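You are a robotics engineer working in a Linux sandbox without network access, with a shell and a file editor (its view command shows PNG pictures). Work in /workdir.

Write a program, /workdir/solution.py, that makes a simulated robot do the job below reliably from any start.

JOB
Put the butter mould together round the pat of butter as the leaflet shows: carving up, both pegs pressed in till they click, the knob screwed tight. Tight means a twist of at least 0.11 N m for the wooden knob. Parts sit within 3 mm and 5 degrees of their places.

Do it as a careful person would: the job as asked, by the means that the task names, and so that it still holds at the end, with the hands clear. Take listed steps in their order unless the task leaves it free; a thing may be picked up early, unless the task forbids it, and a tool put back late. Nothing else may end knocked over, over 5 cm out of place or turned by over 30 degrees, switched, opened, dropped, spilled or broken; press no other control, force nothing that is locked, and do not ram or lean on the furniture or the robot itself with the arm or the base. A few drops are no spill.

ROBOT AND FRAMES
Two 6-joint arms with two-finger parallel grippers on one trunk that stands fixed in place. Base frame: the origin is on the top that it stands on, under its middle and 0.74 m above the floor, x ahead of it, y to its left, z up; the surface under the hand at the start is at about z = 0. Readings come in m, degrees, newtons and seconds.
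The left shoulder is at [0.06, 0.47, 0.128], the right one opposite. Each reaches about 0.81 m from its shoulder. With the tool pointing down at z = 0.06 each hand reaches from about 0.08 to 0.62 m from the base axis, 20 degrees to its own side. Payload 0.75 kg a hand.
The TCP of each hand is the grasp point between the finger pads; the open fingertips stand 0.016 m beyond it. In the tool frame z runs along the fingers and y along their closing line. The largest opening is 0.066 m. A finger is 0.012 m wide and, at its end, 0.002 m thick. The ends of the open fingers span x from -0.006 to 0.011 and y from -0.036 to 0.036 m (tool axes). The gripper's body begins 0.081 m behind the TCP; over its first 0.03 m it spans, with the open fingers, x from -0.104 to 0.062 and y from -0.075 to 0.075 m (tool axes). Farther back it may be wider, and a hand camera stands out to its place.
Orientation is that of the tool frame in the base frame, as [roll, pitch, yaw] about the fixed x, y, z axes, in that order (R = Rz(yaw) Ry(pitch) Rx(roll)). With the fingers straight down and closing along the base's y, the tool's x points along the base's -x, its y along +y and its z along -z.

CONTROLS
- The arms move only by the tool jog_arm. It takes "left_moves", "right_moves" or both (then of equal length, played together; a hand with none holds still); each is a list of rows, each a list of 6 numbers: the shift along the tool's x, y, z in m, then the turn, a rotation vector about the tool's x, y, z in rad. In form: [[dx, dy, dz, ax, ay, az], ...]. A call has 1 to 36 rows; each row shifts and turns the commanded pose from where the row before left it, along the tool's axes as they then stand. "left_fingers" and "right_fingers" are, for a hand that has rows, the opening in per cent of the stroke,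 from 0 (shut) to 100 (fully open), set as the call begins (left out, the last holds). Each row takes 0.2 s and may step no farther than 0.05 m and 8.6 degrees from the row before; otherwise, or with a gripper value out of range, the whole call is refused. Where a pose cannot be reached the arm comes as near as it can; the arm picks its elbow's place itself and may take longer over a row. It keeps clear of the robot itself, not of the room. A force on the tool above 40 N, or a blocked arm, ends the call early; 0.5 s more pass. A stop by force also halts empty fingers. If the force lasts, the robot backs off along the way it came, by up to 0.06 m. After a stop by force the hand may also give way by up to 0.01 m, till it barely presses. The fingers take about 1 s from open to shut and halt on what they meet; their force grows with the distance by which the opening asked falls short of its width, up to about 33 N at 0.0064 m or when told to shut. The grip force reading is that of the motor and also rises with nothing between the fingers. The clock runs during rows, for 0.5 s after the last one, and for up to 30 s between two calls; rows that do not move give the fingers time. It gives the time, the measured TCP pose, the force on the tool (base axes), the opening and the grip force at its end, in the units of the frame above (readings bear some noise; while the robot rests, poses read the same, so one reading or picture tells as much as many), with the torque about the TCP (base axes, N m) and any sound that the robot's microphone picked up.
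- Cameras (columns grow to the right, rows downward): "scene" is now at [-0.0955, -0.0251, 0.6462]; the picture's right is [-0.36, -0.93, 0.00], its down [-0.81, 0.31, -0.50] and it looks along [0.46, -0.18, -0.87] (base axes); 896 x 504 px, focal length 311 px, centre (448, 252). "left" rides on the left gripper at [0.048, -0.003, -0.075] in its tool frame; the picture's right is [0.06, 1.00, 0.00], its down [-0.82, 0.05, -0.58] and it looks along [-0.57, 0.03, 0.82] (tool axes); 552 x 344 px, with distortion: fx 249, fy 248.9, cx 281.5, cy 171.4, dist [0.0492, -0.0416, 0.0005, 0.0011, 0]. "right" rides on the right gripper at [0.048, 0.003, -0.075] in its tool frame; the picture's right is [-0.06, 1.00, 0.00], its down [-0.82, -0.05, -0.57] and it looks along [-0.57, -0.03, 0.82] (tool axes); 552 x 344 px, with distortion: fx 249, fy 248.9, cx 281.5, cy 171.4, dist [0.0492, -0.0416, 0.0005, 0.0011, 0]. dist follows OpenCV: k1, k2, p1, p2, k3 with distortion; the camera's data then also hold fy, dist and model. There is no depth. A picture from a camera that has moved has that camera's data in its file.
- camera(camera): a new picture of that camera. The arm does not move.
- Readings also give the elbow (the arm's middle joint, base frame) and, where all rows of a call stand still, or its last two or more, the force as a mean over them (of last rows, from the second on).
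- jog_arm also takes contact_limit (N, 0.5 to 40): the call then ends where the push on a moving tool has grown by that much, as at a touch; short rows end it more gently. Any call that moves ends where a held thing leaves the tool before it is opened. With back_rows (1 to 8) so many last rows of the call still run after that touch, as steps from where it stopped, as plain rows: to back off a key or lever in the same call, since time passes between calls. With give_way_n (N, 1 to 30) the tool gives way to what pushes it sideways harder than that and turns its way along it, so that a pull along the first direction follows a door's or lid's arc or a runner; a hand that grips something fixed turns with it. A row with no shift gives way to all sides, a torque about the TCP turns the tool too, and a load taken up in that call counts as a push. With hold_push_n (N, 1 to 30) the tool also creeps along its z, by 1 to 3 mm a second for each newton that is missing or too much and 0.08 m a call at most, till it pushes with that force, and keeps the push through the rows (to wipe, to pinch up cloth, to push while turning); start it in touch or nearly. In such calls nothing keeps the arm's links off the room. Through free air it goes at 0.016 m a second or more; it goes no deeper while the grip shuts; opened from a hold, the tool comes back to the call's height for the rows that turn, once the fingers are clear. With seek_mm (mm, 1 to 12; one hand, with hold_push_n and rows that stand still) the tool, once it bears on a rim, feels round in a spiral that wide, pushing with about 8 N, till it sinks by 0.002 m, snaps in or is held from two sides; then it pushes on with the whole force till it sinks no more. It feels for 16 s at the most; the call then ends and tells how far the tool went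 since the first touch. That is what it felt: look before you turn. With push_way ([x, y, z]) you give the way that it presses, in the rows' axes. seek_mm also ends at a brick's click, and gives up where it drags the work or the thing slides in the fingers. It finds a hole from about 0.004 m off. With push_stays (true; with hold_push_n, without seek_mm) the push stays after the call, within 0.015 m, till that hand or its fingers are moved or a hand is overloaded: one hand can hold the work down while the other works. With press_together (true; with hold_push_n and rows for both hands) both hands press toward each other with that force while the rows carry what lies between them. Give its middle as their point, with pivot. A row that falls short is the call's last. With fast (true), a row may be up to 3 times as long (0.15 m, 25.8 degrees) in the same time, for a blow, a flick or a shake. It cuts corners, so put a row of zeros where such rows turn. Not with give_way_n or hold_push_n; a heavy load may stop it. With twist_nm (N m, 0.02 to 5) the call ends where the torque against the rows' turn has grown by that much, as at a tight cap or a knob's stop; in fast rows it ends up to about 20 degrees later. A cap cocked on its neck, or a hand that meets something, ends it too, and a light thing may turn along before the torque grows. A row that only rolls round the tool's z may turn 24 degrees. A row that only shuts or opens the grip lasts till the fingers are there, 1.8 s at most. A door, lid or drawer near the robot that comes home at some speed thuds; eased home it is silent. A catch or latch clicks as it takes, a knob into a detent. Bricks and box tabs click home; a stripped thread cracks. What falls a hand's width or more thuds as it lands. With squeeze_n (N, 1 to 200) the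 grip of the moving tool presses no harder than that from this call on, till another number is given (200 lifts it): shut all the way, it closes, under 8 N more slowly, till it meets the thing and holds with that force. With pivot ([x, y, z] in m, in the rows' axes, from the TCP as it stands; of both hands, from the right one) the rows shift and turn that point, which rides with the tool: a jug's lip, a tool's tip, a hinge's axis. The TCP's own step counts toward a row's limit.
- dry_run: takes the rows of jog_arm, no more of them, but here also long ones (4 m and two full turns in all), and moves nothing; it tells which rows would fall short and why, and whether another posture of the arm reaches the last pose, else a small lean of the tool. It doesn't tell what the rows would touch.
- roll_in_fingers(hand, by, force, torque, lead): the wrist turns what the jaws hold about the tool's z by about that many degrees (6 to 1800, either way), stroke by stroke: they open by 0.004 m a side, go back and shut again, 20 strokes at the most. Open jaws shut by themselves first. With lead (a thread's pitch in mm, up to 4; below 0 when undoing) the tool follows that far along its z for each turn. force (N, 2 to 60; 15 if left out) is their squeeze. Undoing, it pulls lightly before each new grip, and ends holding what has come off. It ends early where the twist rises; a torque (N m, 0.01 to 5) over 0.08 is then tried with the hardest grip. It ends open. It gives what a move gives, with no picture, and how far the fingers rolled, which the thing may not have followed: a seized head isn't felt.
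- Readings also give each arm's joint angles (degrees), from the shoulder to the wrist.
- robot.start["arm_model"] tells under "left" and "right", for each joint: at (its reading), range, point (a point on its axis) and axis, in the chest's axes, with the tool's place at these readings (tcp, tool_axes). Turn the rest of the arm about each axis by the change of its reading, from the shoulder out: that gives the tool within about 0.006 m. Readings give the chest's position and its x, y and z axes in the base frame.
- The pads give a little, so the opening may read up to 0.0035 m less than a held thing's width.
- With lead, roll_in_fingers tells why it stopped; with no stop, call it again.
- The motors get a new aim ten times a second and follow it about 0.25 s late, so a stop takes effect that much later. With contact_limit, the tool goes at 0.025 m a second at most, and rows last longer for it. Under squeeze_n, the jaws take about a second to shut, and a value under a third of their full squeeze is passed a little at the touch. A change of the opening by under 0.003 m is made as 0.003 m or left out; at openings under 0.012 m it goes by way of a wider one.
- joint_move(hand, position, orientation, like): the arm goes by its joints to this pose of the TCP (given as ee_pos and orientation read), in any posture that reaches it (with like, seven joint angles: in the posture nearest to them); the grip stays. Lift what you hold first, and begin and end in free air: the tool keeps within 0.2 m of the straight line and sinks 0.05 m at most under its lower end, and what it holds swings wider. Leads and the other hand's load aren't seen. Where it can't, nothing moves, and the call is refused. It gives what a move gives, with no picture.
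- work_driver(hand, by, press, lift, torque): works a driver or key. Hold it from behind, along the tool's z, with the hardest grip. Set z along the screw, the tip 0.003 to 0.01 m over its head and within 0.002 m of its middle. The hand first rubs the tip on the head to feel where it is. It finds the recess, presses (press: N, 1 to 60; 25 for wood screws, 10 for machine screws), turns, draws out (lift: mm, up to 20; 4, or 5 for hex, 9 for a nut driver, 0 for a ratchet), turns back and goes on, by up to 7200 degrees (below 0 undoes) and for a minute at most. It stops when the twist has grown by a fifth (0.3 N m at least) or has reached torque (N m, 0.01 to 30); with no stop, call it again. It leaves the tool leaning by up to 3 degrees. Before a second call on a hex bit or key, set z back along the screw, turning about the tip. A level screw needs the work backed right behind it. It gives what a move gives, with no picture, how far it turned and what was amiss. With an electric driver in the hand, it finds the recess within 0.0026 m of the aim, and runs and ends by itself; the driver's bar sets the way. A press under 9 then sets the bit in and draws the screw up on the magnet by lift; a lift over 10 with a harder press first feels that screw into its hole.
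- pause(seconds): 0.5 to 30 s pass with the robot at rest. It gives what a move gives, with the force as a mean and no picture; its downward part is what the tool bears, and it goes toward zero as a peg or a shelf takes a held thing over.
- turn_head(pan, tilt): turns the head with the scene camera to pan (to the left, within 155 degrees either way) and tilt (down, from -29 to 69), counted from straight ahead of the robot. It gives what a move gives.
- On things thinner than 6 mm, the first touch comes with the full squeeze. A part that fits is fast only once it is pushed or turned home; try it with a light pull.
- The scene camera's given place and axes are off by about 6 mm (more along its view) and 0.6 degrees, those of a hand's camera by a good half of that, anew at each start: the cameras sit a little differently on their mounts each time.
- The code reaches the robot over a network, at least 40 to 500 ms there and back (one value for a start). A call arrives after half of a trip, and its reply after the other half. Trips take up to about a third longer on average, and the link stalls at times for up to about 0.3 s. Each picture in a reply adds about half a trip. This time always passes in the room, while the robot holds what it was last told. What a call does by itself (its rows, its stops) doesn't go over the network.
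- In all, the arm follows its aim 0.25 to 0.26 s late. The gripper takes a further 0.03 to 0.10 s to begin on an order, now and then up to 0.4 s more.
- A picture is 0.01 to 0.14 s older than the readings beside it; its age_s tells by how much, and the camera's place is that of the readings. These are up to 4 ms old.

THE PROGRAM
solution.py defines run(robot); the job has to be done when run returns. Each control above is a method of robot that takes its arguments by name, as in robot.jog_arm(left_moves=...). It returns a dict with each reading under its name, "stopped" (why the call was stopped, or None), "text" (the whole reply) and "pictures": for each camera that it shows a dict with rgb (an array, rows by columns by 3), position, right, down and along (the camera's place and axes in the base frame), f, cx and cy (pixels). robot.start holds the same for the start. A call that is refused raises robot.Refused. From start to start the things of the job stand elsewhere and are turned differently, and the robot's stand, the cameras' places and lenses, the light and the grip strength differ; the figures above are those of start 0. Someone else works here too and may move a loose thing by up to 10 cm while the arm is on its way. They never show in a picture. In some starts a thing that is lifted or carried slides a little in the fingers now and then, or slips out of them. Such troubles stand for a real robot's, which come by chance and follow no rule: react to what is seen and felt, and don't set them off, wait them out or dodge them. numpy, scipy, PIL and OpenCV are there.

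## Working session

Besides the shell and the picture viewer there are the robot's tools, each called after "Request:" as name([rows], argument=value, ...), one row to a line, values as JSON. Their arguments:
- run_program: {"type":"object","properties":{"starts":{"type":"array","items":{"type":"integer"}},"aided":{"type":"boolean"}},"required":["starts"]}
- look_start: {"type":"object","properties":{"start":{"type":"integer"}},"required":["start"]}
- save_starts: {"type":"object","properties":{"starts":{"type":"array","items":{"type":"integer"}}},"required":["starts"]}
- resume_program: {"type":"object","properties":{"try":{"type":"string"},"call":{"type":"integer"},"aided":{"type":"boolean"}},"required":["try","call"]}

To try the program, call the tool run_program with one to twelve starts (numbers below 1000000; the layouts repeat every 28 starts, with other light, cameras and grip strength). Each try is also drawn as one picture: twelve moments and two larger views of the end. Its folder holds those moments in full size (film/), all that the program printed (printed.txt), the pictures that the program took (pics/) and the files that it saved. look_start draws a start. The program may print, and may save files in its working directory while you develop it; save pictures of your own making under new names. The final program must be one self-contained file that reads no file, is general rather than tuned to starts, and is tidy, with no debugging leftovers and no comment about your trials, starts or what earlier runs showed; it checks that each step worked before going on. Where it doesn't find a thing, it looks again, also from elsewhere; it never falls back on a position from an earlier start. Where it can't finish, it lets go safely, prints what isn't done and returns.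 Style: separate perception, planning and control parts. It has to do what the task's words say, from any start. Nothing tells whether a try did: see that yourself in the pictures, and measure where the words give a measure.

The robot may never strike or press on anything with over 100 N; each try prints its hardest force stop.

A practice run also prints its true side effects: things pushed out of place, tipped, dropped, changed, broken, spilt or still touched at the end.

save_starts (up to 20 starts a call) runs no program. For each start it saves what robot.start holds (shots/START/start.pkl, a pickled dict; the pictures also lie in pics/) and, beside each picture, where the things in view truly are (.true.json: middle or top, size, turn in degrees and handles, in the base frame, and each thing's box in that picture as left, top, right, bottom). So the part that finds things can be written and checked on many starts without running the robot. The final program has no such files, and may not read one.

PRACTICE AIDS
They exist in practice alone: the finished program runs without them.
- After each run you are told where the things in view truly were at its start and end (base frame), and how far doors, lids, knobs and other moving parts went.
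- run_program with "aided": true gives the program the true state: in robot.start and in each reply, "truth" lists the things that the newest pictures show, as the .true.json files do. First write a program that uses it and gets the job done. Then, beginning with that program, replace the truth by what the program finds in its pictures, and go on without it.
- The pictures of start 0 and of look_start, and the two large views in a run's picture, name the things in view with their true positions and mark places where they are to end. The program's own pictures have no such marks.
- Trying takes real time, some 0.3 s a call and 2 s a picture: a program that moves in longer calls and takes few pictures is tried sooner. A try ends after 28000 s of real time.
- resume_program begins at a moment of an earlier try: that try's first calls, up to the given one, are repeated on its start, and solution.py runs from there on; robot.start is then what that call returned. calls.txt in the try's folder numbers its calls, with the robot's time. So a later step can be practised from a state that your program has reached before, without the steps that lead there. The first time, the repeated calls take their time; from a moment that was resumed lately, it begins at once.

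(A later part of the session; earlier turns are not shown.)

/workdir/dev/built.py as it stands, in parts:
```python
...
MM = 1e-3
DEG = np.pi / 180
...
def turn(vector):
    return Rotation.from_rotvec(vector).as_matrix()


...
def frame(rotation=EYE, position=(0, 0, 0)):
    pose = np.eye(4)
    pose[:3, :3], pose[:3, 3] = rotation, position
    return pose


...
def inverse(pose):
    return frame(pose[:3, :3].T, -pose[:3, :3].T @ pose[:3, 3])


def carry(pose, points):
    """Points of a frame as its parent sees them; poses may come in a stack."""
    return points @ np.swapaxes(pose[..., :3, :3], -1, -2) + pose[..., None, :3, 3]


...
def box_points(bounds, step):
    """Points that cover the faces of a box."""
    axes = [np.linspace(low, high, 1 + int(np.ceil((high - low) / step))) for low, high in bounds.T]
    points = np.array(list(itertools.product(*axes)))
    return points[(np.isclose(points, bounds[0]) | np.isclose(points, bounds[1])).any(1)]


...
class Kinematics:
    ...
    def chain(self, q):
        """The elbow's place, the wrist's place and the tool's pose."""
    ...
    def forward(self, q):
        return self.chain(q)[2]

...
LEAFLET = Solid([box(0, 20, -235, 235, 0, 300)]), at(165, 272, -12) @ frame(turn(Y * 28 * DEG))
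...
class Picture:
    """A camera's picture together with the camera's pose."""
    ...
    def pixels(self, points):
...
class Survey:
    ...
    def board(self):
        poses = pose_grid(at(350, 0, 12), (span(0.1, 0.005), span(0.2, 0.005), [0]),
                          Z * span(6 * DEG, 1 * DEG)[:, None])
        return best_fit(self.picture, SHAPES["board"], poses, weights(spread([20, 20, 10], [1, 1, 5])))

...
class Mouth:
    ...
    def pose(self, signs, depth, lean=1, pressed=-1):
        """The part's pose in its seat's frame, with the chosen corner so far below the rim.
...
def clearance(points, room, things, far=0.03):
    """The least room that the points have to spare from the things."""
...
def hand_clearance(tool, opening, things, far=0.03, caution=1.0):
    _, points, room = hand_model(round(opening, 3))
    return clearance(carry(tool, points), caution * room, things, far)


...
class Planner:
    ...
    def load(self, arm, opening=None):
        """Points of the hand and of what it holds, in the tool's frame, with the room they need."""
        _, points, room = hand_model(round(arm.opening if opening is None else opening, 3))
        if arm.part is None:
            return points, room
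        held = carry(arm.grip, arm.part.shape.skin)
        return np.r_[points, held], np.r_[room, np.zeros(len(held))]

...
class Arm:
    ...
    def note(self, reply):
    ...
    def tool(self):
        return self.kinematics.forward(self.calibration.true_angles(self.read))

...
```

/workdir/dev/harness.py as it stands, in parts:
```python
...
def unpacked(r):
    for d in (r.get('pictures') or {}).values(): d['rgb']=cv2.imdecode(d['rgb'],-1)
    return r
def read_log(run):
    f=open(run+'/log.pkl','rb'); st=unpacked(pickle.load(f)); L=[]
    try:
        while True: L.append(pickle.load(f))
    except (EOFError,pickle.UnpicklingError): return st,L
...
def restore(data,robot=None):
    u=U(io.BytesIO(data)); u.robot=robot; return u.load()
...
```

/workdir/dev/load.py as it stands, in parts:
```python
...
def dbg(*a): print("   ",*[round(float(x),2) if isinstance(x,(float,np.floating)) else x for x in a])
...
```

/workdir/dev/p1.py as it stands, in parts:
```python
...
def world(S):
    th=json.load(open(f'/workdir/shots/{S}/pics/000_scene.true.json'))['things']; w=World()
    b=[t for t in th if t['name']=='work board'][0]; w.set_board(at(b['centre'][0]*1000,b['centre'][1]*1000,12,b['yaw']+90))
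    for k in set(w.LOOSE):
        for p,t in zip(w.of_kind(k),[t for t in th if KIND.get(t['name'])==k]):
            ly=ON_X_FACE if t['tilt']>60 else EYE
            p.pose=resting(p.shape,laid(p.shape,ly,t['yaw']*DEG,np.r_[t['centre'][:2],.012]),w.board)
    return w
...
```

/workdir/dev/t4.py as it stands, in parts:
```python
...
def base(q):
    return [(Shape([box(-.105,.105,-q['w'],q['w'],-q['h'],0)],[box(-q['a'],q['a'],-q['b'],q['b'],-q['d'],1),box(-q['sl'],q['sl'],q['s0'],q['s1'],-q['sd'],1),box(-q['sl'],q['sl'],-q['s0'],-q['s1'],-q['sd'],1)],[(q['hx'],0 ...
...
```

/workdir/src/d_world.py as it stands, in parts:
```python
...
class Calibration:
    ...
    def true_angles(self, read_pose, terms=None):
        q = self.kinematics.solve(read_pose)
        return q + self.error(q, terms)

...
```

```bash
cd /workdir; for s in 059_start158 059_start152 059_start155 059_start162 058_start143; do echo == $s; awk '/ROUTE butter/{f=1} f{print} /SEATED butter/{if(f){exit}}' runs/$s/dbg.txt | cut -c1-170; done; cat src/g_arm.py
```

```text
== 059_start158
94 ROUTE butter 0.32 left -1.00 False
96 anchored [ 0.07  0.02  0.53  0.06  0.03 -0.12]
97 spot butter 0.84 150 [-2.82 -1.93 -0.89  0.57  0.31  0.06]
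99 anchored [-0.78 -0.11  0.3  -0.03  0.16  0.18]
100 spot butter 0.81 138 [ 0.01 -0.12  1.52 -0.02 -1.21  0.02]
101 settle [-0.85  0.34 -1.13  0.03  0.06 -0.04]
102 spot butter 0.95 120 [-1.62  0.26  1.01 -0.44 -0.66 -0.15]
103 settle [-0.71  0.54 -0.36 -0.13  0.11 -0.23]
104 shut 51.7 miss [-0.75  0.5   0.34 -0.15  0.11  0.22]
106 held 0.7 146 [-3.87 -0.4   3.4  -0.46 -0.12 -0.25]
108 anchored [-0.77 -0.13 -1.88  0.31  0.13 -0.17]
108 watch 19 1.72
110 anchored [ 1.69  0.59  0.36  0.08 -0.13 -0.37]
112 fits 0.82/51 0.71/146 0.90/412 0.74/132
112 fuse [0.16 0.94 0.99 0.74] [ 1.1   2.09  2.34 -0.65  0.29 -0.11]
112 base [-0.19 -2.29 -2.71  0.67 -0.29  0.09]
112 grip [ 0.25 -0.01 -0.13  0.05 -0.11 -0.05]
112 stands [ 3.19  0.35 17.36  0.42  0.41 -0.23]
115 fits 0.79/48 0.69/145 0.88/379 0.79/131
115 fuse [0.49 0.87 0.95 0.52] [ 1.06  2.59  1.59 -0.54  0.54 -0.29]
115 base [-0.05 -0.59  0.85 -0.13 -0.24  0.14]
115 grip [ 0.02  0.04 -0.22  0.22  0.19  0.05]
115 stands [ 1.07  0.21  6.65  0.61 -0.33 -0.37]
116 settle [ 0.33  0.15  1.3  -0.13 -0.01 -0.12]
122 fits 0.73/217 0.83/130 0.88/348 0.85/177
122 fuse [0.12 0.8  0.96 0.18] [ 0.13  3.47  1.66 -0.16  0.39 -0.09]
122 base [ 1.13 -0.93 -0.11 -0.37  0.22 -0.16]
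122 SEATED butter [ 2.24  2.19  0.26 -0.26 -0.38  0.34] [2.4  2.47 0.69]
== 059_start152
100 ROUTE butter 0.36 left -1.00 False
102 anchored [-0.03 -0.68  0.28  0.14  0.13  0.16]
103 spot butter 0.87 150 [-0.21 -2.43  2.54 -0.65 -0.15  0.77]
105 anchored [-0.19 -0.52  0.37 -0.02  0.01 -0.16]
106 spot butter 0.18 114 [-1.04  7.67  6.58  1.03 -0.01 -0.13]
106 MISHAP the butter is not where it was
111 anchored [ 0.34  0.03 -0.01 -0.11  0.19 -0.04]
113 confirm base 1.13 [ 0.61 -0.64  0.18  0.02  0.15 -0.08]
113 confirm butter 0.19 [ 0.06 -9.56  0.2   0.2   0.15 -2.07]
113 confirm plate 1.33 [-0.03 -0.11  0.03  0.02 -0.1  -0.02]
113 confirm yoke 1.01 [ 0.32 -0.17 -0.28  0.19  0.62 -0.05]
113 confirm yoke 0.99 [-0.2   0.04 -0.01 -0.26 -0.31  0.04]
113 confirm knob 0.69 [ 0.02  0.09 -0.02 -0.07 -0.07 -0.02]
113 find butter 1.37 [291.96 356.37  52.16  -0.7   -1.15  87.71]
113 ROUTE butter 0.62 left -1.00 False
115 anchored [ 0.19 -1.31  0.72  0.03  0.02 -0.36]
116 spot butter 0.8 150 [-0.06 -3.    2.39 -0.64 -0.96 -0.2 ]
118 anchored [ 2.05 -0.65  0.71 -0.03  0.   -0.26]
119 spot butter 0.9 127 [ 0.3  -0.11  0.34  0.4  -1.47 -0.01]
120 settle [-1.4   1.2  -0.62  0.02  0.05  0.03]
121 settle [-0.88  0.71 -0.19 -0.09 -0.04 -0.08]
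122 spot butter 0.82 140 [-0.    0.16  0.19 -0.18 -0.32  0.02]
123 settle [-0.29 -0.2  -0.67 -0.16 -0.06  0.08]
124 shut 51.5 miss [ 0.22 -0.33  0.65  0.07 -0.15 -0.09]
126 held 0.67 127 [-0.47 -0.68  1.42  0.51 -3.11  0.95]
128 anchored [-0.94  1.16 -1.84  0.31  0.09  0.04]
128 watch 16 1.69
130 anchored [ 0.2   0.56  1.04  0.09 -0.22 -0.09]
132 fits 0.99/41 0.75/141 0.87/409 0.74/137
132 fuse [0.25 0.89 0.98 0.55] [ 1.24  3.75  5.59 -0.46  0.77 -0.26]
132 base [ 0.57 -3.55 -2.92 -0.01 -0.54 -0.19]
132 grip [-4.43  0.57  4.64 -0.61  2.91 -0.76]
132 stands [ 0.68  1.21 13.01  0.    3.18  1.02]
135 fits 0.54/89 0.80/144 0.85/350 0.79/136
135 fuse [0.94 0.98 0.99 0.06] [-0.01  6.27  2.72 -0.49  0.46 -0.43]
135 base [ 1.36 -2.67  2.83  0.02  0.26  0.15]
135 grip [-0.2  -0.02  0.24 -0.05 -0.03 -0.01]
135 stands [-3.28 -1.55  2.17  0.15  0.2  -0.4 ]
136 settle [-0.72 -0.88  1.25 -0.3  -0.08 -0.02]
137 settle [ 1.09  0.33  1.51 -0.11 -0.04  0.07]
138 settle [-0.82 -0.48  0.25 -0.3  -0.08  0.09]
139 settle [ 0.89  1.13  0.59 -0.01 -0.01  0.28]
145 fits 0.78/189 0.97/120 0.89/358 0.85/173
145 fuse [0.9  0.86 0.97 0.64] [ 2.6   0.66  3.21 -0.45  0.46 -0.47]
145 base [-2.53  5.72 -0.34 -0.04  0.02  0.03]
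145 SEATED butter [-2.6   0.47  0.29  1.15 -0.08 -0.14] [2.66 0.58 0.9 ]
== 059_start155
94 ROUTE butter 0.58 left -0.98 False
96 anchored [-1.26 -0.47 -0.6   0.05  0.35 -0.21]
97 spot butter 0.77 192 [-2.34 -0.48  0.33 -0.6   0.01  0.31]
99 anchored [-0.17 -0.96 -0.03  0.2   0.09 -0.14]
100 spot butter 0.93 140 [ 0.28 -0.1   1.67  1.09  0.   -0.12]
101 settle [ 1.09  1.17 -0.01 -0.09 -0.05  0.11]
102 settle [-0.46 -0.35  0.09  0.21 -0.15 -0.28]
103 spot butter 0.88 145 [-0.12  0.12 -0.13  0.07  0.37  0.06]
104 settle [ 1.09 -0.6  -0.46 -0.14 -0.06  0.11]
105 settle [-1.03 -0.71  0.54  0.06 -0.07 -0.29]
106 settle [-0.51 -0.2   0.44 -0.04  0.04 -0.01]
107 shut 51.6 miss [ 0.2  -0.51 -0.44 -0.04 -0.04  0.01]
109 held 0.65 122 [ 0.08  1.    1.55 -0.88 -2.18 -0.48]
111 anchored [-1.23  1.09  2.64  0.11  0.05 -0.06]
111 watch 35 1.69
113 anchored [-0.37  1.34  1.68  0.21 -0.26 -0.07]
115 fits 0.98/36 0.63/121 0.81/447 0.84/147
115 fuse [0.72 0.79 0.98 0.82] [-0.01  0.15  0.98  0.17  0.62 -0.15]
115 base [-0.1  -0.61 -0.51 -0.28 -0.5  -0.01]
115 grip [-0.08  0.03 -0.14  0.88  0.68  0.1 ]
115 stands [ 0.99 -0.15 19.21  1.37 -1.01 -0.32]
118 fits 0.98/40 0.63/122 0.83/384 0.75/148
118 fuse [0.87 0.8  0.98 0.39] [-0.54 -3.14 -0.28  0.52 -0.19 -0.01]
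118 base [ 0.34  3.17  1.39 -0.35  0.83 -0.15]
118 grip [ 0.46 -0.03  0.17 -0.25 -1.71  0.03]
118 stands [-1.74  1.68 -1.79 -0.53  0.54  0.  ]
119 settle [ 0.49 -1.    1.13 -0.21 -0.23  0.  ]
120 settle [ 0.1  -0.2   0.81 -0.   -0.14 -0.01]
126 fits 0.96/169 0.95/130 0.83/384 0.73/174
126 fuse [0.96 0.96 0.98 0.83] [ 0.08 -0.84  0.17  0.1   0.28 -0.12]
126 base [-0.21 -2.3  -0.76  0.45 -0.34  0.14]
126 SEATED butter [ 3.32 -0.98  0.09 -0.09 -0.38 -0.5 ] [3.55 1.38 0.45]
== 059_start162
108 ROUTE butter 0.4 left -0.98 False
110 anchored [-0.08  1.42 -0.93  0.04  0.16 -0.1 ]
111 spot butter 0.92 192 [-2.08 -1.46  1.26 -0.08  0.22  0.17]
113 anchored [-1.55 -0.69 -0.41  0.06  0.28  0.04]
114 spot butter 0.97 118 [-0.23 -0.13  0.84  0.09 -0.13  0.  ]
115 settle [-0.02 -0.66  0.55 -0.29 -0.1  -0.02]
116 spot butter 0.96 118 [ 0.07  0.05  0.06  0.09 -0.31 -0.05]
117 settle [-0.5  -0.61 -1.18 -0.09 -0.15 -0.21]
118 shut 51.5 miss [ 0.38 -0.7   1.18  0.11 -0.14  0.21]
120 held 0.99 94 [-3.67  0.91  3.22 -0.14 -0.15 -0.25]
122 anchored [-1.09 -0.57 -5.65  0.56  0.28 -0.2 ]
122 watch 33 1.47
124 anchored [ 1.78  1.14  2.54  0.35 -0.07 -0.26]
126 fits 0.99/37 0.97/94 0.93/302 0.78/164
126 fuse [0.53 0.79 0.97 0.53] [-0.46  4.54  2.38  0.15  0.36  0.12]
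126 base [-0.07 -3.64 -1.36  0.46 -0.42  0.01]
126 grip [ 1.11  0.05 -0.68  0.21 -0.09 -0.02]
126 stands [ 5.54 -0.24 13.49  0.81  0.08 -0.15]
129 fits 0.98/35 0.97/94 0.90/291 0.80/161
129 fuse [0.55 0.79 0.95 0.63] [-0.12  4.53  1.96  0.15  0.36 -0.  ]
129 base [-0.35  0.07  0.45  0.04 -0.1   0.11]
129 grip [ 0.08 -0.01 -0.02 -0.08  0.02  0.02]
129 stands [-0.06 -0.62  4.24  0.23 -0.32 -0.21]
130 settle [-0.14 -1.08  5.   -0.39 -0.15  0.1 ]
131 settle [ 0.06 -1.18  2.71 -0.39 -0.15  0.1 ]
132 settle [ 0.56  0.22  1.59 -0.09 -0.04  0.09]
133 settle [ 0.57 -0.48 -1.1  -0.19 -0.05 -0.21]
139 fits 0.99/99 0.98/114 0.90/250 0.94/192
139 fuse [0.99 0.99 1.   0.99] [-0.32  1.02  1.1   0.31  0.07  0.08]
139 base [ 0.16  3.34  0.79 -0.35  0.39 -0.11]
139 SEATED butter [ 0.27  2.3  -0.02  0.03 -0.12  0.16] [0.34 2.43 0.14]
== 058_start143
96 ROUTE butter 0.36 left -1.00 False
98 anchored [ 0.19  1.05 -0.31  0.15  0.14  0.08]
99 spot butter 0.73 150 [ 0.46 -2.16  1.57 -0.75  0.27  0.32]
101 anchored [ 1.05 -0.89  1.54  0.02  0.04 -0.07]
102 spot butter 0.98 109 [ 0.03 -0.27  1.68  1.32 -0.09 -0.05]
103 settle [-0.1   0.29  0.06  0.    0.08  0.06]
104 spot butter 0.89 110 [-0.03  0.59  0.25 -0.22 -0.06 -0.07]
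105 settle [ 1.23  0.14 -0.15 -0.29 -0.23  0.09]
106 settle [-0.58  1.12 -0.17  0.13  0.16  0.01]
107 settle [-0.11  0.7  -0.26  0.03  0.06  0.  ]
108 shut 51.8 miss [-0.7  -0.11  0.27 -0.06  0.03 -0.  ]
110 held 0.97 90 [-4.37  0.33  3.08 -0.14 -0.13 -0.03]
112 anchored [-1.04 -0.14 -1.91  0.19  0.23 -0.05]
112 watch 23 1.72
114 anchored [ 1.97  0.77  0.76  0.1  -0.17 -0.22]
116 fits 0.99/39 0.92/88 0.80/466 0.69/131
116 fuse [0.44 0.85 0.98 0.65] [ 1.33  1.52  2.36 -0.59  0.85 -0.11]
116 base [-0.29 -2.67 -1.8   0.19 -0.68  0.01]
116 grip [ 1.09 -0.   -0.52 -0.02 -0.31 -0.04]
116 stands [ 4.54  0.08 16.07  0.85  0.22 -0.03]
119 fits 0.99/39 0.91/90 0.77/439 0.80/133
119 fuse [0.4  0.78 0.97 0.62] [ 1.45  1.35  2.04 -0.59  0.65 -0.13]
119 base [-0.16  0.1   0.39  0.01  0.21  0.03]
119 grip [ 0.1   0.03 -0.08  0.14  0.    0.02]
119 stands [-0.4  -0.04  4.55  0.36 -0.38 -0.04]
120 settle [-0.52  0.14  3.05 -0.35 -0.18  0.02]
121 settle [ 0.35 -0.84  5.94 -0.44 -0.18  0.05]
122 settle [-0.14 -0.76  2.13 -0.14 -0.09 -0.06]
123 settle [ 2.18 -0.08  2.65 -0.13 -0.18 -0.05]
129 fits 0.97/174 0.97/110 0.81/390 0.87/192
129 fuse [0.96 0.95 0.99 0.86] [ 0.94 -0.98  0.46 -0.43  0.38 -0.11]
129 base [ 0.67  2.43  1.38 -0.2   0.32 -0.03]
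129 SEATED butter [ 0.45  2.41  0.18  0.33 -0.08  0.12] [0.51 2.51 0.41]

# ======================================================================
# Control
# ======================================================================

# The fingers' squeeze in newtons: on butter, on the knob, and their hardest.
BUTTER_SQUEEZE, SCREWING_SQUEEZE, FULL_SQUEEZE = 4.5, 22, 200

# The twist in newton metres at which the knob is seated, and that which it must have taken, with a margin.
SNUG, TIGHT = 0.12, 0.15


class Arm:
    """Moves one arm. Poses given to it are true ones; `read` and `command` are as the motors count."""

    # How far each joint sags and how far its friction holds it back: by itself, and for a metre of lever.
    SAG = np.array([[0, -0.33, 0.55, 0, -0.1, 0], [0, 2.67, 0, 2.5, 2, 0]]) * DEG
    DRAG = np.array([[0.18, 0, 0.35, 0.17, 0.18, 0.17], [0, 1.6, 0, 0, 0, 0]]) * DEG
    # How far each joint gives for a newton metre.
    GIVE = np.array([0.23, 0.23, 0.15, 0.95, 0.95, 0.95]) * DEG

    def __init__(self, robot, name):
        self.robot, self.name = robot, name
        self.kinematics = Kinematics([0.06, 0.47 if name == "left" else -0.47, 0.128])
        self.calibration = Calibration(name, self.kinematics)
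        self.part = self.grip = self.taken = self.picture = None
        self.heard = ""
        self.trim, self.bias = np.zeros(6), np.eye(4)
        self.note(robot.start)
        self.command = self.read

    def note(self, reply):
        rotation = Rotation.from_euler("xyz", reply[self.name + "_orientation"], degrees=True).as_matrix()
        self.read = frame(rotation, reply[self.name + "_ee_pos"]) @ self.bias
        self.opening = reply[self.name + "_opening"]
        self.angles = reply[self.name + "_joint angles"]
        self.force = np.array(reply[self.name + "_wrist_force"])
        self.twist = reply[self.name + "_moment"][2]
        self.heard += reply.get("heard") or ""
        return reply

    @property
    def tool(self):
        return self.kinematics.forward(self.calibration.true_angles(self.read))

    def holds(self):
        """Whether the fingers stand as far apart as the part that they were shut on is wide."""
        return self.part is not None and -4.5 * MM < self.opening - self.taken.width < 2.5 * MM

    def clicked(self):
        return "snap" in self.heard or "click" in self.heard

    def grasp(self):
        return Grasp(inverse(self.grip), self.taken.width)

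    def centred_grip(self):
        """The grip as the pads allow it: the part may have slid along them and swung about their closing line."""
        motion = self.grip @ self.taken.tool
        swing = turn(Y * (turn_vector(motion[:3, :3]) @ Y))
        return frame(swing, (carry(motion, PADS[None])[0]) * [1, 0, 1] - swing @ PADS) @ inverse(self.taken.tool)

    def look(self):
        picture = Picture(self.robot.camera(camera=self.name)["pictures"][self.name])
        read = picture.pose @ inverse(self.calibration.read_mount)
        gap = difference(inverse(self.read) @ read, np.eye(4))
        if np.all(np.abs(gap) < spread(2, 0.5)):
            self.bias = nudged(self.bias, 0.25 * gap)
        self.read = read
        picture.pose = self.tool @ self.calibration.mount
        picture.mask_fingers(self.tool, self.opening)
        if self.calibration.board_redness is not None:
            picture.mark_warm(self.calibration.board_redness)
        self.picture = picture if self.opening > FULL_OPENING - 2 * MM else self.picture
        return picture

    def jog(self, poses, opening=None, **options):
        """Commands the poses, one for each row. The robot sums up the rows, each taken to four decimals."""
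        if opening is not None:
            options[self.name + "_fingers"] = float(np.clip(100 * opening / FULL_OPENING, 0, 100))
        poses = [pose for a, b in zip([self.command] + poses, poses) for pose in line(a, b, 0.048, 8.4 * DEG)]
        for start in range(0, len(poses), 36):
            command, rows = self.command, []
            for pose in poses[start:start + 36]:
                step = inverse(command) @ pose
                rows.append(np.r_[step[:3, 3], turn_vector(step[:3, :3])].round(4).tolist())
                command = command @ frame(turn(rows[-1][3:]), rows[-1][:3])
            reply = self.note(self.robot.jog_arm(**{self.name + "_moves": rows}, **options))
            self.command = command
            if reply["stopped"]:
                self.anchor()
                break
        return reply

    def wait(self, seconds):
        return self.note(self.robot.pause(seconds=seconds))

    def anchor(self, command=None):
        """Commands a pose outright, by default the present one, so that the command is known again."""
        self.command = self.led(self.kinematics.solve(self.read), 0) if command is None else command
        orientation = Rotation.from_matrix(self.command[:3, :3]).as_euler("xyz", degrees=True)
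        try:
            self.note(self.robot.joint_move(hand=self.name, position=self.command[:3, 3].tolist(),
                                            orientation=orientation.tolist(), like=list(self.angles)))
        except self.robot.Refused as refusal:
            dbg("EVENT anchor refused", refusal)
            if command is not None:
                return self.anchor()
            self.command = self.read @ inverse(self.bias)

    def led(self, q, way, push=0):
        """The command that brings the joints to q against their weight, their friction and a downward push."""
        levers = self.kinematics.levers(q)
        lead = way * (self.DRAG[0] + self.DRAG[1] * np.abs(levers)) - self.SAG[0] - self.SAG[1] * levers
        lead += push * self.GIVE * levers
        return self.kinematics.forward(q + lead + self.trim) @ inverse(self.bias)

    def run(self, postures, **options):
        """Goes through the postures, given as the motors count them, one for each row."""
        postures = np.array([self.kinematics.solve(self.read), *postures])
        ways = np.tanh(np.diff(postures, axis=0) / (0.04 * DEG))
        poses = [self.led(q, way) for q, way in zip(postures[1:], ways)]
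        reply = self.jog(poses + [poses[-1], self.led(postures[-1], 0)], **options)
        if reply["stopped"]:
            raise Trouble(f"the {self.name} arm was stopped: {reply['stopped']}")

    def follow(self, postures, speed=1.0, **options):
        """Goes through the true postures, gently at both ends."""
        postures = np.array([self.calibration.read_angles(q) for q in postures])
        poses = [self.kinematics.forward(q) for q in postures]
        efforts = [max(np.divide(apart(a, b), [0.035, 6.5 * DEG])) + 1e-6 for a, b in zip(poses, poses[1:])]
        along = np.cumsum([0] + efforts) / speed
        marks = [0]
        while marks[-1] < along[-1]:
            marks.append(marks[-1] + min(1, 0.2 + 0.7 * marks[-1], 0.15 + 0.45 * (along[-1] - marks[-1])))
        marks = np.array(marks[1:]) * along[-1] / marks[-1]
        self.trim = np.zeros(6)
        self.run(np.array([np.interp(marks, along, angles) for angles in postures.T]).T, **options)
        self.anchor(self.command)
        dbg("anchored", difference(self.read, poses[-1]) / spread(1, 1))

    def trace(self, tools, **options):
        """Takes the tool through the true poses, one for each row."""
        self.run([self.calibration.read_angles(self.kinematics.solve(tool)) for tool in tools], **options)

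    def reach(self, goal, step=5 * MM, **options):
        """Goes straight to a goal close by."""
        self.trace(line(self.tool, goal, step), **options)

    def settle(self, goal, within=spread([0.8, 0.8, 1.2], 0.3), tries=4):
        """Goes to the goal, and again till the tool rests there."""
        for count in range(tries):
            self.reach(goal)
            miss = difference(goal, self.tool)
            dbg("settle", miss / spread(1, 1))
            if np.all(np.abs(miss) < within):
                return
            if np.linalg.norm(miss[:3]) > (7 if count else 12) * MM:
                raise Trouble(f"something is in the way of the {self.name} arm")
            self.trim += 0.4 * (self.kinematics.solve(goal) - self.kinematics.solve(self.tool))

    def press(self, tool, forces):
        """Pushes straight down at this pose, with one of the forces for each row."""
        q = self.calibration.read_angles(self.kinematics.solve(tool))
        return self.jog([self.led(q, 0, force) for force in forces])

    def screw(self, tools, push=0, **options):
        """Turns the tool clockwise through the true poses while it pushes down; returns whether a twist stopped it."""
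        postures = [self.calibration.read_angles(self.kinematics.solve(tool)) for tool in tools]
        stopped = self.jog([self.led(q, np.eye(6)[5], push) for q in postures], **options)["stopped"]
        if stopped and "torque" not in stopped:
            raise Trouble(f"the {self.name} arm was stopped: {stopped}")
        return bool(stopped)

    def fingers(self, opening, **options):
        return self.jog([self.command], opening, **options)
```

```bash
cd /workdir; cat dev/harness.py; cat > /tmp/t5.py <<'E'
exec(open('/workdir/dev/load.py').read())
import harness,built,re
for run in sorted(_g.glob('runs/05[89]*')):
    lines=open(run+'/dbg.txt').read().splitlines()
    ns=[int(l.split()[0]) for l in lines if 'SEATED butter' in l][:1]
    st,L=harness.read_log(run)
    L={n:(name,kw,r,snap) for n,name,kw,r,snap in L}
    for n in ns:
        before=harness.restore(L[n][3])
        after=next(harness.restore(L[k][3]) for k in range(n+1,n+9) if L[k][3] is not None)
        b0,b1=before.world.base.pose,after.world.base.pose
        p0,p1=before.world.parts[1].pose,after.world.parts[1].pose
        a=min(before.arms,key=lambda a:np.linalg.norm(a.tool[:3,3]-p0[:3,3]))
        R=a.tool[:3,:3]; R=turn(Z*np.arctan2(R[1,1],R[0,1])-Z*np.pi/2)
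        f=lambda v:(R.T@v)[:2]/MM
        print(run[5:],a.name,'yaw',round(np.arctan2(R[1,0],R[0,0])/DEG),'motion',f(p0[:3,3]-b0[:3,3]),'base shift',f(b1[:3,3]-b0[:3,3]),'butter shift',f(p1[:3,3]-p0[:3,3]),'final',f(p1[:3,3]-b1[:3,3]), 'cam',np.sign(f(a.tool[:3,0])[0]))
E
python /tmp/t5.py
```

```text
import pickle,time,os,traceback,importlib,io,sys,cv2,numpy as np
np.set_printoptions(precision=2,suppress=True,linewidth=200)
import built
def packed(r):
    r=dict(r); r.pop('truth',None)
    if r.get('pictures'): r['pictures']={k:{**d,'rgb':cv2.imencode('.png',np.asarray(d['rgb']))[1]} for k,d in r['pictures'].items()}
    return r
def unpacked(r):
    for d in (r.get('pictures') or {}).values(): d['rgb']=cv2.imdecode(d['rgb'],-1)
    return r
def read_log(run):
    f=open(run+'/log.pkl','rb'); st=unpacked(pickle.load(f)); L=[]
    try:
        while True: L.append(pickle.load(f))
    except (EOFError,pickle.UnpicklingError): return st,L
class Proxy:
    """Counts and logs the calls."""
    def __init__(s,robot,n=0):
        s.r=robot; s.n=n; s.start=robot.start; s.Refused=robot.Refused; s.clock=robot.start.get('clock',0); s.job=None; s.real=0
        s.log=open('log.pkl','wb'); pickle.dump(packed(robot.start),s.log)
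    def __getattr__(s,name):
        if name.startswith('__'): raise AttributeError(name)
        def f(**k):
            t=time.time(); r=getattr(s.r,name)(**k); s.n+=1; built.CALL[0]=s.n; s.clock=r.get('clock',s.clock); s.real+=time.time()-t
            s.last=r; s.dt=time.time()-t
            if r.get('stopped') or r.get('heard'): built.dbg('EVENT',name,r.get('stopped'),r.get('heard'))
            pickle.dump((s.n,name,k,packed(r),snapshot(s.job) if name=='camera' else None),s.log); s.log.flush(); return r
        return f
def bare(d):
    p=built.Picture.__new__(built.Picture); p.__dict__.update(d); p.clear=cv2.imdecode(d['clear'],-1); return p
def nothing(): return None
def bare_backdrop(png,bits,pose):
    b=built.Backdrop.__new__(built.Backdrop); b.light=(cv2.imdecode(png,-1).astype(np.float32)/250)**2; b.pose=pose; b.covered=np.unpackbits(bits).reshape(b.light.shape[:2]); return b
class P(pickle.Pickler):
    full=False
    def persistent_id(s,o):
        if isinstance(o,Proxy): return 'robot'
        if isinstance(o,built.Shape):
            for k,v in built.SHAPES.items():
                if v is o: return k
    def reducer_override(s,o):
        if isinstance(o,built.Picture): return bare,({**{k:getattr(o,k) for k in('focal','centre','distortion','pose')},'clear':cv2.imencode('.png',o.clear)[1]},)
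        if isinstance(o,built.Backdrop): return (bare_backdrop,(cv2.imencode('.png',(o.light**.5*250).round().astype(np.uint8))[1],np.packbits(o.covered),o.pose)) if s.full else (nothing,())
        return NotImplemented
class U(pickle.Unpickler):
    robot=None
    def persistent_load(s,k): return s.robot if k=='robot' else built.SHAPES[k]
def snapshot(job,full=False):
    b=io.BytesIO(); p=P(b); p.full=full; p.dump(job); return b.getvalue()
def restore(data,robot=None):
    u=U(io.BytesIO(data)); u.robot=robot; return u.load()
def save(job,name):
    pickle.dump((job.robot.n,snapshot(job,True)),open(f'ck_{name}.pkl','wb')); built.dbg(f'[ck {name} call {job.robot.n} t={job.robot.clock:.0f} real {time.time()-T0:.0f} robot {job.robot.real:.0f} cpu {time.process_time():.0f}]')
def run(robot):
    global T0; T0=time.time()
    import exp
    p=Proxy(robot); built.OUT[0]=open('dbg.txt','w',buffering=1)
    if exp.RESUME:
        p.n,data=pickle.load(open(f'/workdir/runs/{exp.RESUME[0]}/ck_{exp.RESUME[1]}.pkl','rb')); job=restore(data,p)
    else: job=built.Job(p)
    p.job=job
    try: exp.main(job)
    except BaseException as e:
        traceback.print_exc(file=built.OUT[0]); print('EXC',repr(e),[f'{f.name}:{f.lineno}' for f in traceback.extract_tb(e.__traceback__)[2:]])
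    finally:
        save(job,'last'); print(f'[last call {p.n} real {time.time()-T0:.0f}]')
058_start140 left yaw -90 motion [-0.12 -0.82] base shift [-1.87  0.18] butter shift [-1.3   0.15] final [ 0.45 -0.86] cam -1.0
058_start141 left yaw -89 motion [ 0.15 -1.08] base shift [-2.64  0.46] butter shift [-2.21  0.14] final [ 0.58 -1.4 ] cam -1.0
058_start142 left yaw -90 motion [0.17 0.2 ] base shift [-0.29  0.22] butter shift [-1.34 -0.29] final [-0.89 -0.31] cam -1.0
058_start143 left yaw -90 motion [-0.44 -2.25] base shift [-2.43  0.66] butter shift [-2.14  0.12] final [-0.16 -2.79] cam -1.0
058_start144 left yaw -91 motion [ 0.57 -1.34] base shift [-4.44  0.53] butter shift [-4.14  0.19] final [ 0.86 -1.68] cam -1.0
058_start145 left yaw -90 motion [1.99 0.63] base shift [-4.27 -0.54] butter shift [-4.47 -0.71] final [1.79 0.46] cam -1.0
058_start146 left yaw -91 motion [ 0.88 -0.72] base shift [-3.26  0.83] butter shift [-3.33  0.46] final [ 0.81 -1.09] cam -1.0
058_start147 left yaw -90 motion [ 0.46 -0.09] base shift [-3.58  0.11] butter shift [-3.06  0.13] final [ 0.99 -0.07] cam -1.0
058_start148 left yaw -90 motion [ 0.97 -0.26] base shift [-0.85  0.7 ] butter shift [-1.05  0.22] final [ 0.77 -0.75] cam -1.0
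058_start149 left yaw -12 motion [ 0.62 -1.2 ] base shift [-2.8   0.63] butter shift [-3.12  0.39] final [ 0.29 -1.44] cam -1.0
058_start150 left yaw -19 motion [ 0.89 -0.74] base shift [-3.01  0.38] butter shift [-2.99  0.32] final [ 0.92 -0.8 ] cam -1.0
058_start151 left yaw -89 motion [-0.27 -0.94] base shift [-4.06  0.09] butter shift [-4.34 -0.03] final [-0.55 -1.06] cam -1.0
059_start152 left yaw -72 motion [ 0.19 -0.74] base shift [-6.23 -0.61] butter shift [-3.88 -0.88] final [ 2.54 -1.01] cam -1.0
059_start153 left yaw 1 motion [ 0.62 -1.16] base shift [-3.57  0.54] butter shift [-3.59  0.01] final [ 0.59 -1.69] cam -1.0
059_start154 left yaw -90 motion [-0.33 -0.6 ] base shift [-3.17  0.12] butter shift [-2.84 -0.3 ] final [ 0.   -1.02] cam -1.0
059_start155 left yaw -92 motion [-0.54  1.4 ] base shift [ 2.3  -0.15] butter shift [-0.57 -0.7 ] final [-3.42  0.85] cam -1.0
059_start156 left yaw -90 motion [ 0.58 -2.  ] base shift [-3.95  0.31] butter shift [-4.37  0.03] final [ 0.16 -2.28] cam -1.0
059_start157 left yaw 17 motion [-0.23 -0.46] base shift [-2.38  0.18] butter shift [-2.67 -0.34] final [-0.52 -0.97] cam -1.0
059_start158 left yaw -89 motion [ 0.38 -1.34] base shift [0.94 1.11] butter shift [-1.49 -0.1 ] final [-2.06 -2.55] cam -1.0
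059_start159 left yaw -91 motion [-0.19 -0.88] base shift [-1.33  0.05] butter shift [-1.22 -0.34] final [-0.08 -1.27] cam -1.0
059_start160 left yaw -48 motion [0.26 0.49] base shift [2.54 0.96] butter shift [ 2.02 -1.39] final [-0.26 -1.86] cam -1.0
059_start161 left yaw -89 motion [ 0.54 -0.3 ] base shift [-2.89  0.11] butter shift [-3.02 -0.19] final [ 0.42 -0.61] cam -1.0
059_start162 left yaw -86 motion [-0.08 -1.53] base shift [-3.33  0.37] butter shift [-3.48 -0.59] final [-0.23 -2.49] cam -1.0
059_start163 left yaw 169 motion [-0.25  0.27] base shift [-0.61 -0.54] butter shift [ 0.2  -0.48] final [0.56 0.33] cam -1.0
```

```bash
cd /workdir; cat > /tmp/t6.py <<'E'
exec(open('/workdir/dev/load.py').read())
import harness,built,re
for run in ['runs/058_start143','runs/059_start156','runs/059_start162','runs/058_start145','runs/059_start158','runs/058_start141']:
    lines=open(run+'/dbg.txt').read().splitlines()
    n=[int(l.split()[0]) for l in lines if 'SEATED butter' in l][0]
    st,L=harness.read_log(run)
    L={k:(name,kw,r,snap) for k,name,kw,r,snap in L}
    k0=max(k for k in range(n-1) if k in L and L[k][0]=='camera')
    job=harness.restore(L[k0][3]); before=harness.restore(L[n][3])
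    a=job.arms[0]; butter=before.world.parts[1]
    print(run)
    rel=None; out=[]
    for k in range(k0+1,n-1):
        name,kw,r,_=L[k]; a.note(r)
        out.append((k,len(kw['left_moves']),kw.get('left_fingers'),a.tool.copy(),a.force,a.opening))
    kf=[i for i,o in enumerate(out) if o[2] is not None][0]
    grip=inverse(out[kf-1][3])@butter.pose
    for k,rows,f,T,F,o in out:
        print('  ',k,rows,f,((T@grip)[:3,3]-before.world.base.pose[:3,3])/MM-[0,0,48],F,round(o/MM,1))
E
python /tmp/t6.py
```

```text
runs/058_start143
   120 3 None [-0.18 -0.66  1.95] [-0.9  1.1 -4.1] 51.4
   121 3 None [-1.05  0.31 -0.94] [  7.5 -12.6  -1. ] 51.4
   122 4 None [-0.56  0.24  2.87] [ 5.7 -9.5 -0.9] 51.4
   123 3 None [-2.88 -0.44  2.34] [  6.8 -13.7  -1. ] 51.4
   124 9 None [-2.07  0.15  1.34] [-3.4  4.7 -4. ] 51.4
   125 3 None [-2.25  0.45  1.65] [-1.5  2.2 -5.2] 51.4
   126 1 100.0 [-2.16  0.05  2.15] [ 0.1 -0.9 -1.9] 65.5
   127 10 None [-2.17 -0.92 41.52] [ 2.5 -4.7 -0.3] 65.5
runs/059_start156
   129 3 None [-1.1  -0.78  2.07] [ 2.2 -4.4 -2.4] 51.7
   130 3 None [-1.1  -0.48  2.26] [-1.8  2.7 -4.3] 51.7
   131 3 None [-1.    0.43  2.97] [-1.7  2.6 -4.2] 51.7
   132 3 None [-1.5  -0.07  1.27] [ 2.9 -5.1 -3.6] 51.7
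   133 9 None [-2.   -0.57 -0.12] [ 1.3 -2.3 -2.7] 51.7
   134 3 None [-2.   -0.57 -0.02] [ 3.9 -7.9 -2.3] 51.7
   135 1 100.0 [-2.   -0.47  0.08] [  7.5 -14.6   1. ] 65.8
   136 9 None [-2.47  4.64 38.12] [-5.5  9.5 -4.2] 65.8
runs/059_start162
   130 3 None [-0.43  0.68 -0.02] [ 1.4 -1.3 -4.6] 51.5
   131 4 None [-0.64  0.78  2.28] [ 2.1 -6.5 -3. ] 51.5
   132 3 None [-1.14 -0.62  3.4 ] [ 2.7 -6.1 -2.3] 51.5
   133 3 None [-1.14  0.08  6.09] [ 1.1 -3.5 -1.4] 51.5
   134 9 None [-1.53 -0.41  1.51] [-4.9  9.7 -4.8] 51.5
   135 3 None [-1.53 -0.02  3.9 ] [-3.6  9.2 -4.8] 51.5
   136 1 100.0 [-1.93 -0.12  3.8 ] [ 2.6 -3.6  1.2] 65.7
   137 10 None [-2.69  4.46 38.61] [  7.  -13.8   2.2] 65.7
runs/058_start145
   131 3 None [0.31 1.   3.79] [-1.6  3.1 -2.1] 51.6
   132 3 None [ 0.3  -0.51  2.58] [ 1.  -2.4 -1.2] 51.6
   133 3 None [-0.09 -0.71  1.29] [ 1.7 -1.9 -4.9] 51.6
   134 3 None [-1.   -0.7   3.52] [-2.   2.7 -3.8] 51.6
   135 9 None [ 0.64 -1.89  0.94] [ 5.5 -8.   0.2] 51.6
   136 3 None [ 0.63 -1.99  1.44] [-3.9  7.8 -4. ] 51.6
   137 1 100.0 [ 1.11 -2.89  3.77] [-3.7  7.5 -3.2] 65.7
   138 10 None [ 0.44  1.49 41.74] [-3.4  5.3 -3.8] 65.7
runs/059_start158
   116 3 None [-0.93 -0.71  3.69] [-0.4  1.3 -3.5] 51.5
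   117 9 None [-1.33 -0.4  -0.7 ] [-0.2  0.6 -0.5] 51.5
   118 3 None [-1.33 -0.4  -0.7 ] [ 0.5 -0.6 -1.4] 51.5
   119 1 100.0 [-1.33 -0.4  -0.6 ] [ 0.4 -1.8 -0.2] 65.6
   120 9 None [-1.45 -0.42 33.6 ] [-3.3  8.8 -3.3] 65.6
runs/058_start141
   116 3 None [-0.33  0.44  1.45] [ 2.9 -6.9 -1.3] 51.5
   117 3 None [-0.34  0.03  1.86] [  4.8 -11.3  -1.1] 51.5
   118 3 None [-0.53  0.24  3.16] [ 3.4 -6.  -2.5] 51.5
   119 3 None [-0.46 -0.07  2.06] [ 0.9 -3.1 -3.9] 51.5
   120 9 None [-0.88 -0.47 -0.66] [ 4.3 -9.  -0.8] 51.5
   121 3 None [-1.08 -0.17 -0.46] [-0.6  1.7 -2.9] 51.5
   122 1 100.0 [-1.69 -0.64 -0.3 ] [ 1.1 -1.  -2.9] 65.5
   123 10 None [-1.57 -1.2  34.76] [  6.2 -14.    1.6] 65.5
```

```bash
cd /workdir; cat > /tmp/t7.py <<'E'
exec(open('/workdir/dev/load.py').read())
import harness,built,re
st,L=harness.read_log('runs/059_start158')
prev=None; ims=[]
for n,name,kw,r,snap in L:
    if name=='camera' and kw['camera']=='scene':
        harness.unpacked(r); p=Picture(r['pictures']['scene']); job=harness.restore(snap)
        if job.world.board is None: continue
        u=p.pixels(carry(job.world.board@LEAFLET[1],np.array([[0,0,0.15]])))[0].astype(int)
        g=cv2.cvtColor(p.rgb,cv2.COLOR_RGB2GRAY).astype(np.float32)[max(u[1]-40,0):u[1]+40,u[0]-70:u[0]+70]
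        if prev is not None and prev.shape==g.shape: print(n,u,np.round(cv2.phaseCorrelate(prev,g)[0],1),np.abs(prev-g).mean().round(1))
        prev=g
E
python /tmp/t7.py; head -c 900 $(ls shots/*/pics/*scene*.true.json | head -1)
```

```text
52 [322 120] [ 0. -0.] 2.1
94 [322 120] [ 0. -0.] 2.1
128 [322 120] [-0. -0.] 2.1
176 [322 120] [0. 0.] 2.1
218 [322 120] [-0. -0.] 2.1
262 [322 120] [-0.  0.] 2.1
303 [322 120] [ 0. -0.] 2.1
357 [322 120] [0. 0.] 2.1
430 [322 120] [-0.  0.] 2.1
480 [322 120] [-0.  0.] 2.1
538 [322 120] [ 0. -0.] 2.1
558 [322 120] [-0. -0.] 2.1
623 [322 120] [ 6.5 -3.1] 38.1
{"time_s": 0.0, "things": [{"name": "butter mould base", "centre": [0.315, -0.06, 0.022], "size": [0.21, 0.12, 0.02], "yaw": -90.0, "tilt": 0, "foot_top_z": [0.012, 0.032], "box": [344, 206, 446, 277]}, {"name": "carved print block", "centre": [0.235, 0.264, 0.018], "size": [0.099, 0.059, 0.012], "yaw": 169.0, "tilt": 0, "foot_top_z": [0.012, 0.024], "box": [234, 295, 272, 347]}, {"name": "butter pat", "centre": [0.385, 0.116, 0.034], "size": [0.094, 0.054, 0.04], "yaw": 1.0, "tilt": 0, "foot_top_z": [0.014, 0.054], "box": [295, 214, 330, 260]}, {"name": "grooved side board", "centre": [0.423, -0.295, 0.052], "size": [0.18, 0.012, 0.073], "yaw": -90.0, "tilt": 0, "foot_top_z": [0.015, 0.088], "box": [435, 151, 504, 190]}, {"name": "grooved side board", "centre": [0.487, -0.295, 0.052], "size": [0.18, 0.012, 0.073], "yaw": -90.0, "tilt": 0, "foot_top_z": [0.015, 0.088], "box": [426, 135, 
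```

```bash
cd /workdir; sed -n 555,600p runs/059_start158/calls.txt | cut -c1-110; awk '$1>=551 && $1<=600' runs/059_start158/dbg.txt | cut -c1-150; sed -n 320,345p src/f_planning.py
```

```text
555 966.5 s jog_arm
556 967.3 s joint_move
557 968.3 s turn_head
558 968.4 s camera
559 980.1 s jog_arm
560 980.8 s joint_move
561 980.9 s camera
562 986.6 s jog_arm
563 987.3 s joint_move
564 987.4 s camera
565 994.0 s jog_arm
566 994.7 s jog_arm
567 998.8 s joint_move
568 998.9 s camera
569 1007.1 s jog_arm
570 1008.4 s jog_arm
571 1012.7 s joint_move
572 1012.8 s camera
573 1019.1 s jog_arm
574 1019.8 s joint_move
575 1027.4 s jog_arm
576 1028.2 s joint_move
577 1028.2 s camera
578 1035.8 s jog_arm
579 1036.5 s joint_move
580 1056.5 s jog_arm
581 1057.3 s joint_move
582 1057.3 s camera
583 1059.7 s jog_arm
584 1060.5 s joint_move
585 1060.5 s camera
586 1062.7 s jog_arm
587 1062.7 s camera
588 1064.4 s jog_arm
589 1065.9 s jog_arm
590 1068.1 s jog_arm
591 1068.2 s camera
592 1074.0 s jog_arm
593 1074.8 s joint_move
594 1112.5 s jog_arm
595 1115.5 s jog_arm
596 1116.2 s joint_move
597 1116.2 s camera
598 1116.3 s camera
599 1119.3 s jog_arm
600 1119.4 s camera
551 EVENT jog_arm stopped in row 9 (left hand): the held thing left the tool; the commanded pose is now the measured one thud
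552 MISHAP the left arm was stopped: stopped in row 9 (left hand): the held thing left the tool; the commanded pose is now the measured one
556 anchored [ 0.84 -0.1   0.81  0.04  0.17 -0.08]
558 confirm knob 0.97 [ 0.    0.15 -0.   -0.01 -0.06 -0.02]
558 hint plate [410. 135.  40.]
560 anchored [ 0.09 -1.22 -0.9   0.05  0.08 -0.02]
563 anchored [ 0.67 -0.79  0.84  0.23 -0.06  0.09]
567 anchored [ 1.4  -2.34  6.36 -1.23 -0.21  0.17]
571 anchored [-0.85  0.86  3.76 -0.5  -0.26 -0.08]
574 anchored [ 0.7   0.31  0.43 -0.09  0.27  0.11]
576 anchored [-1.96  0.41 -3.13 -0.24  0.36  0.23]
579 anchored [ 1.01 -0.6   0.87 -0.22  0.14 -0.18]
579 align 0.81 72 [ 0.31  0.95  1.09  0.05 -0.    0.02]
579 align 0.85 396 [ 1.91  3.21  1.14 -0.04 -0.45 -0.23]
579 align 0.75 82 [ 2.38  0.33 -2.63 -0.5   0.62 -0.73]
579 align 0.69 352 [ 3.16  2.    1.08  0.01  0.01 -0.3 ]
579 align 0.55 254 [-0.71 -3.29 -5.88  0.55 -0.28 -0.41]
579 search [0.8  0.79 0.77 0.77 0.77 0.77 0.76 0.76]
579 search [0.79 0.79 0.78 0.78 0.77 0.77 0.76 0.76]
579 search [ 0.8  -0.69]
579 fuse [1.   0.98 0.95 1.   0.97] [-1.07  0.2  -1.2   0.04  0.01 -0.02]
579 fuse [1.   0.98 0.96 1.   0.98] [-0.65 -0.33 -1.08  0.05  0.07 -0.12]
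579 polished 0.98/166 0.79/164 0.88/210 0.87/273 0.75/185 [423.38 142.92  25.96] [-0.  0.  1.]
579 fuse [] [0. 0. 0. 0. 0. 0.]
579 fuse [] [0. 0. 0. 0. 0. 0.]
579 polished 0.08/214 0.14/73 0.26/172 0.10/79 0.15/179 [373.43 118.04 134.33] [-0.18 -0.34  0.92]
579 merits [0.84 0.14] [ 0.8  -0.69]
579 FOUND plate 0.84 [423.38 142.92  25.96] [-0.  0.  1.]
579 ROUTE plate 3.29 left -1.00 False
581 anchored [-0.81 -1.74 -1.49  0.01  0.07 -0.12]
582 spot plate 0.79 204 [-2.19 -2.37 -0.49  0.63  0.06  0.15]
584 anchored [ 0.89  0.22  0.37  0.01  0.   -0.12]
585 spot plate 0.89 125 [-0.01 -0.02  0.46  0.06  0.23 -0.05]
586 settle [ 0.1   0.44 -0.51  0.07 -0.07  0.12]
587 spot plate 0.88 126 [-0.13 -0.05  0.27 -0.67 -0.16  0.03]
588 settle [-0.79  0.47 -0.01  0.16  0.12  0.12]
589 shut 57.3 miss [-0.72  0.58  0.01  0.17  0.1  -0.12]
591 held 0.97 106 [-0.32 -0.43  0.02 -0.3  -0.   -0.02]
593 anchored [-0.87  0.99 -2.51  0.48  0.1   0.12]
593 watch 29 1.35
596 anchored [-0.6   0.74  0.72  0.28  0.06  0.17]
598 fits 0.98/41 0.97/106 0.81/603 0.80/165
598 fuse [0.73 0.94 0.96 0.84] [-2.24  0.18  0.68 -0.23  0.2   0.6 ]
598 base [ 1.22  0.44  0.37  0.42  0.01 -0.19]
598 grip [ 0.23 -0.3  -0.12  0.25  0.23 -0.01]
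598 stands [-1.81  0.49 34.5  -3.66  2.56  0.38]
            if carry(tool, points)[:, 2].min() >= height:
                break
            step = arm.kinematics.solve(shifted(tool, Z * 0.015))
            if step[2] < min(path[-1][2], 45 * DEG) or step[4] > 115 * DEG:
                step = path[-1] - np.eye(6)[1] * 0.015 / np.linalg.norm(tool[:3, 3] - arm.kinematics.shoulder)
            path.append(step)
        return path

    def path(self, arm, goal):
        """Postures that take the arm and what it holds through free air to the goal; None if there are none."""
        points, room = self.load(arm)
        things = self.obstacles() + self.beside(arm)
        start, end = arm.kinematics.solve(arm.tool), arm.kinematics.solve(goal)
        ends = [(pose, clearance(carry(pose, points), room, things)) for pose in (arm.tool, goal)]

        def free(q):
            tool = arm.kinematics.forward(q)
            needed = min([margin] + [there - MM + 0.25 * apart(tool, pose)[0] for pose, there in ends])
            return clearance(carry(tool, points), room, things) > needed - (0.02 - margin) / 3

        for margin in (0.02, 0.008):
            for height in (0, 0.09, 0.12, 0.15, 0.19, 0.24, 0.3):
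                up, down = self.raised(arm, start, height, points), self.raised(arm, end, height, points)
                path = up + postures_between(up[-1], down[-1]) + down[::-1]
                if all(map(free, path)):
                    return path
```

```bash
cd /workdir; cat > /tmp/t8.py <<'E'
exec(open('/workdir/dev/load.py').read())
import harness,built,re
st,L=harness.read_log('runs/059_start158')
L={k:(name,kw,r,snap) for k,name,kw,r,snap in L}
job=harness.restore(L[558][3]); w=job.world
leaf=[(LEAFLET[0],w.board@LEAFLET[1])]
print('leaflet corners',carry(leaf[0][1],box_points(LEAFLET[0].bounds,1)).round(3))
for n in range(559,624):
    name,kw,r,snap=L[n]
    if snap is not None: job=harness.restore(snap)
    if name=='jog_arm':
        a=job.arms['right_moves' in kw]; T=a.command.copy(); res=[]
        for row in kw[a.name+'_moves']:
            T=T@frame(turn(row[3:]),row[:3])
            q=a.calibration.true_angles(T@a.bias); tool=a.kinematics.forward(q)
            elbow,wrist,_=a.kinematics.chain(q)
            pts=np.linspace(elbow,wrist,12)
            res.append((hand_clearance(tool,0.066,leaf,0.2)/MM,clearance(pts,np.zeros(12),leaf,0.2)/MM))
        a.command=T; a.note(r); res=np.array(res)
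        if res.min()<60: print(n,a.name,'hand',res[:,0].min().round(),res[:,0].argmin(),'forearm axis',res[:,1].min().round(),res[:,1].argmin(),len(res),r[a.name+'_ee_pos'],r[a.name+'_joint angles'],r[a.name+'_elbow'])
    if name=='joint_move':
        a=job.arms[kw['hand']=='right']; print(n,'joint_move',a.angles,'->',r[a.name+'_joint angles'],round(r['clock']-L[n-1][2]['clock'],1)) if r['clock']-L[n-1][2]['clock']>1.5 else None
        a.note(r); a.command=frame(Rotation.from_euler('xyz',kw['orientation'],degrees=True).as_matrix(),kw['position'])
E
python /tmp/t8.py
```

```text
leaflet corners [[ 0.5   0.03  0.  ]
 [ 0.64  0.03  0.27]
 [ 0.49  0.5   0.  ]
 [ 0.64  0.5   0.27]
 [ 0.51  0.03 -0.01]
 [ 0.66  0.03  0.26]
 [ 0.51  0.5  -0.01]
 [ 0.65  0.5   0.26]]
567 joint_move [86.6, -5.4, 0.0, 111.4, -57.6, 67.1, 175.5] -> [87.1, 1.5, 0.0, 121.6, 113.0, -58.3, 14.1] 4.1
570 left hand 43.0 22 forearm axis 143.0 22 25 [0.3748, 0.1507, 0.1989] [49.7, 16.4, 0.0, 74.2, 170.2, -88.0, -175.2] [0.1518, 0.362, 0.3989]
571 joint_move [49.7, 16.4, 0.0, 74.2, 170.2, -88.0, -175.2] -> [23.3, 30.2, 0.0, 61.6, 24.2, 91.9, -121.5] 4.3
573 left hand 54.0 0 forearm axis 158.0 0 28 [0.3067, 0.47, 0.2704] [0.8, -20.9, 0.0, 103.1, -1.0, 97.6, 1.1] [0.009, 0.4709, 0.4298]
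583 left hand 29.0 5 forearm axis 191.0 5 8 [0.4264, 0.1341, 0.0698] [43.1, 31.5, 0.0, 74.7, -1.6, 73.4, 51.1] [0.211, 0.328, 0.353]
586 left hand 19.0 4 forearm axis 180.0 4 7 [0.4256, 0.1335, 0.0474] [43.1, 33.0, 0.0, 76.6, -1.4, 70.2, 51.0] [0.2159, 0.324, 0.3471]
588 left hand 13.0 2 forearm axis 174.0 2 5 [0.4263, 0.1336, 0.0352] [42.9, 33.4, 0.0, 78.3, -1.0, 67.3, 50.7] [0.2171, 0.3239, 0.346]
589 left hand 18.0 0 forearm axis 180.0 0 1 [0.4262, 0.1336, 0.0352] [42.9, 33.4, 0.0, 78.3, -1.0, 67.3, 50.7] [0.2171, 0.3239, 0.346]
590 left hand 24.0 0 forearm axis 186.0 0 8 [0.4262, 0.1339, 0.0567] [42.9, 32.0, 0.0, 76.4, -1.0, 70.8, 50.7] [0.2129, 0.3271, 0.351]
592 left hand 36.0 0 forearm axis 198.0 0 25 [0.2623, -0.0163, 0.1325] [68.8, 32.9, 0.0, 60.2, -3.6, 82.9, -20.4] [0.1371, 0.2719, 0.3481]
```

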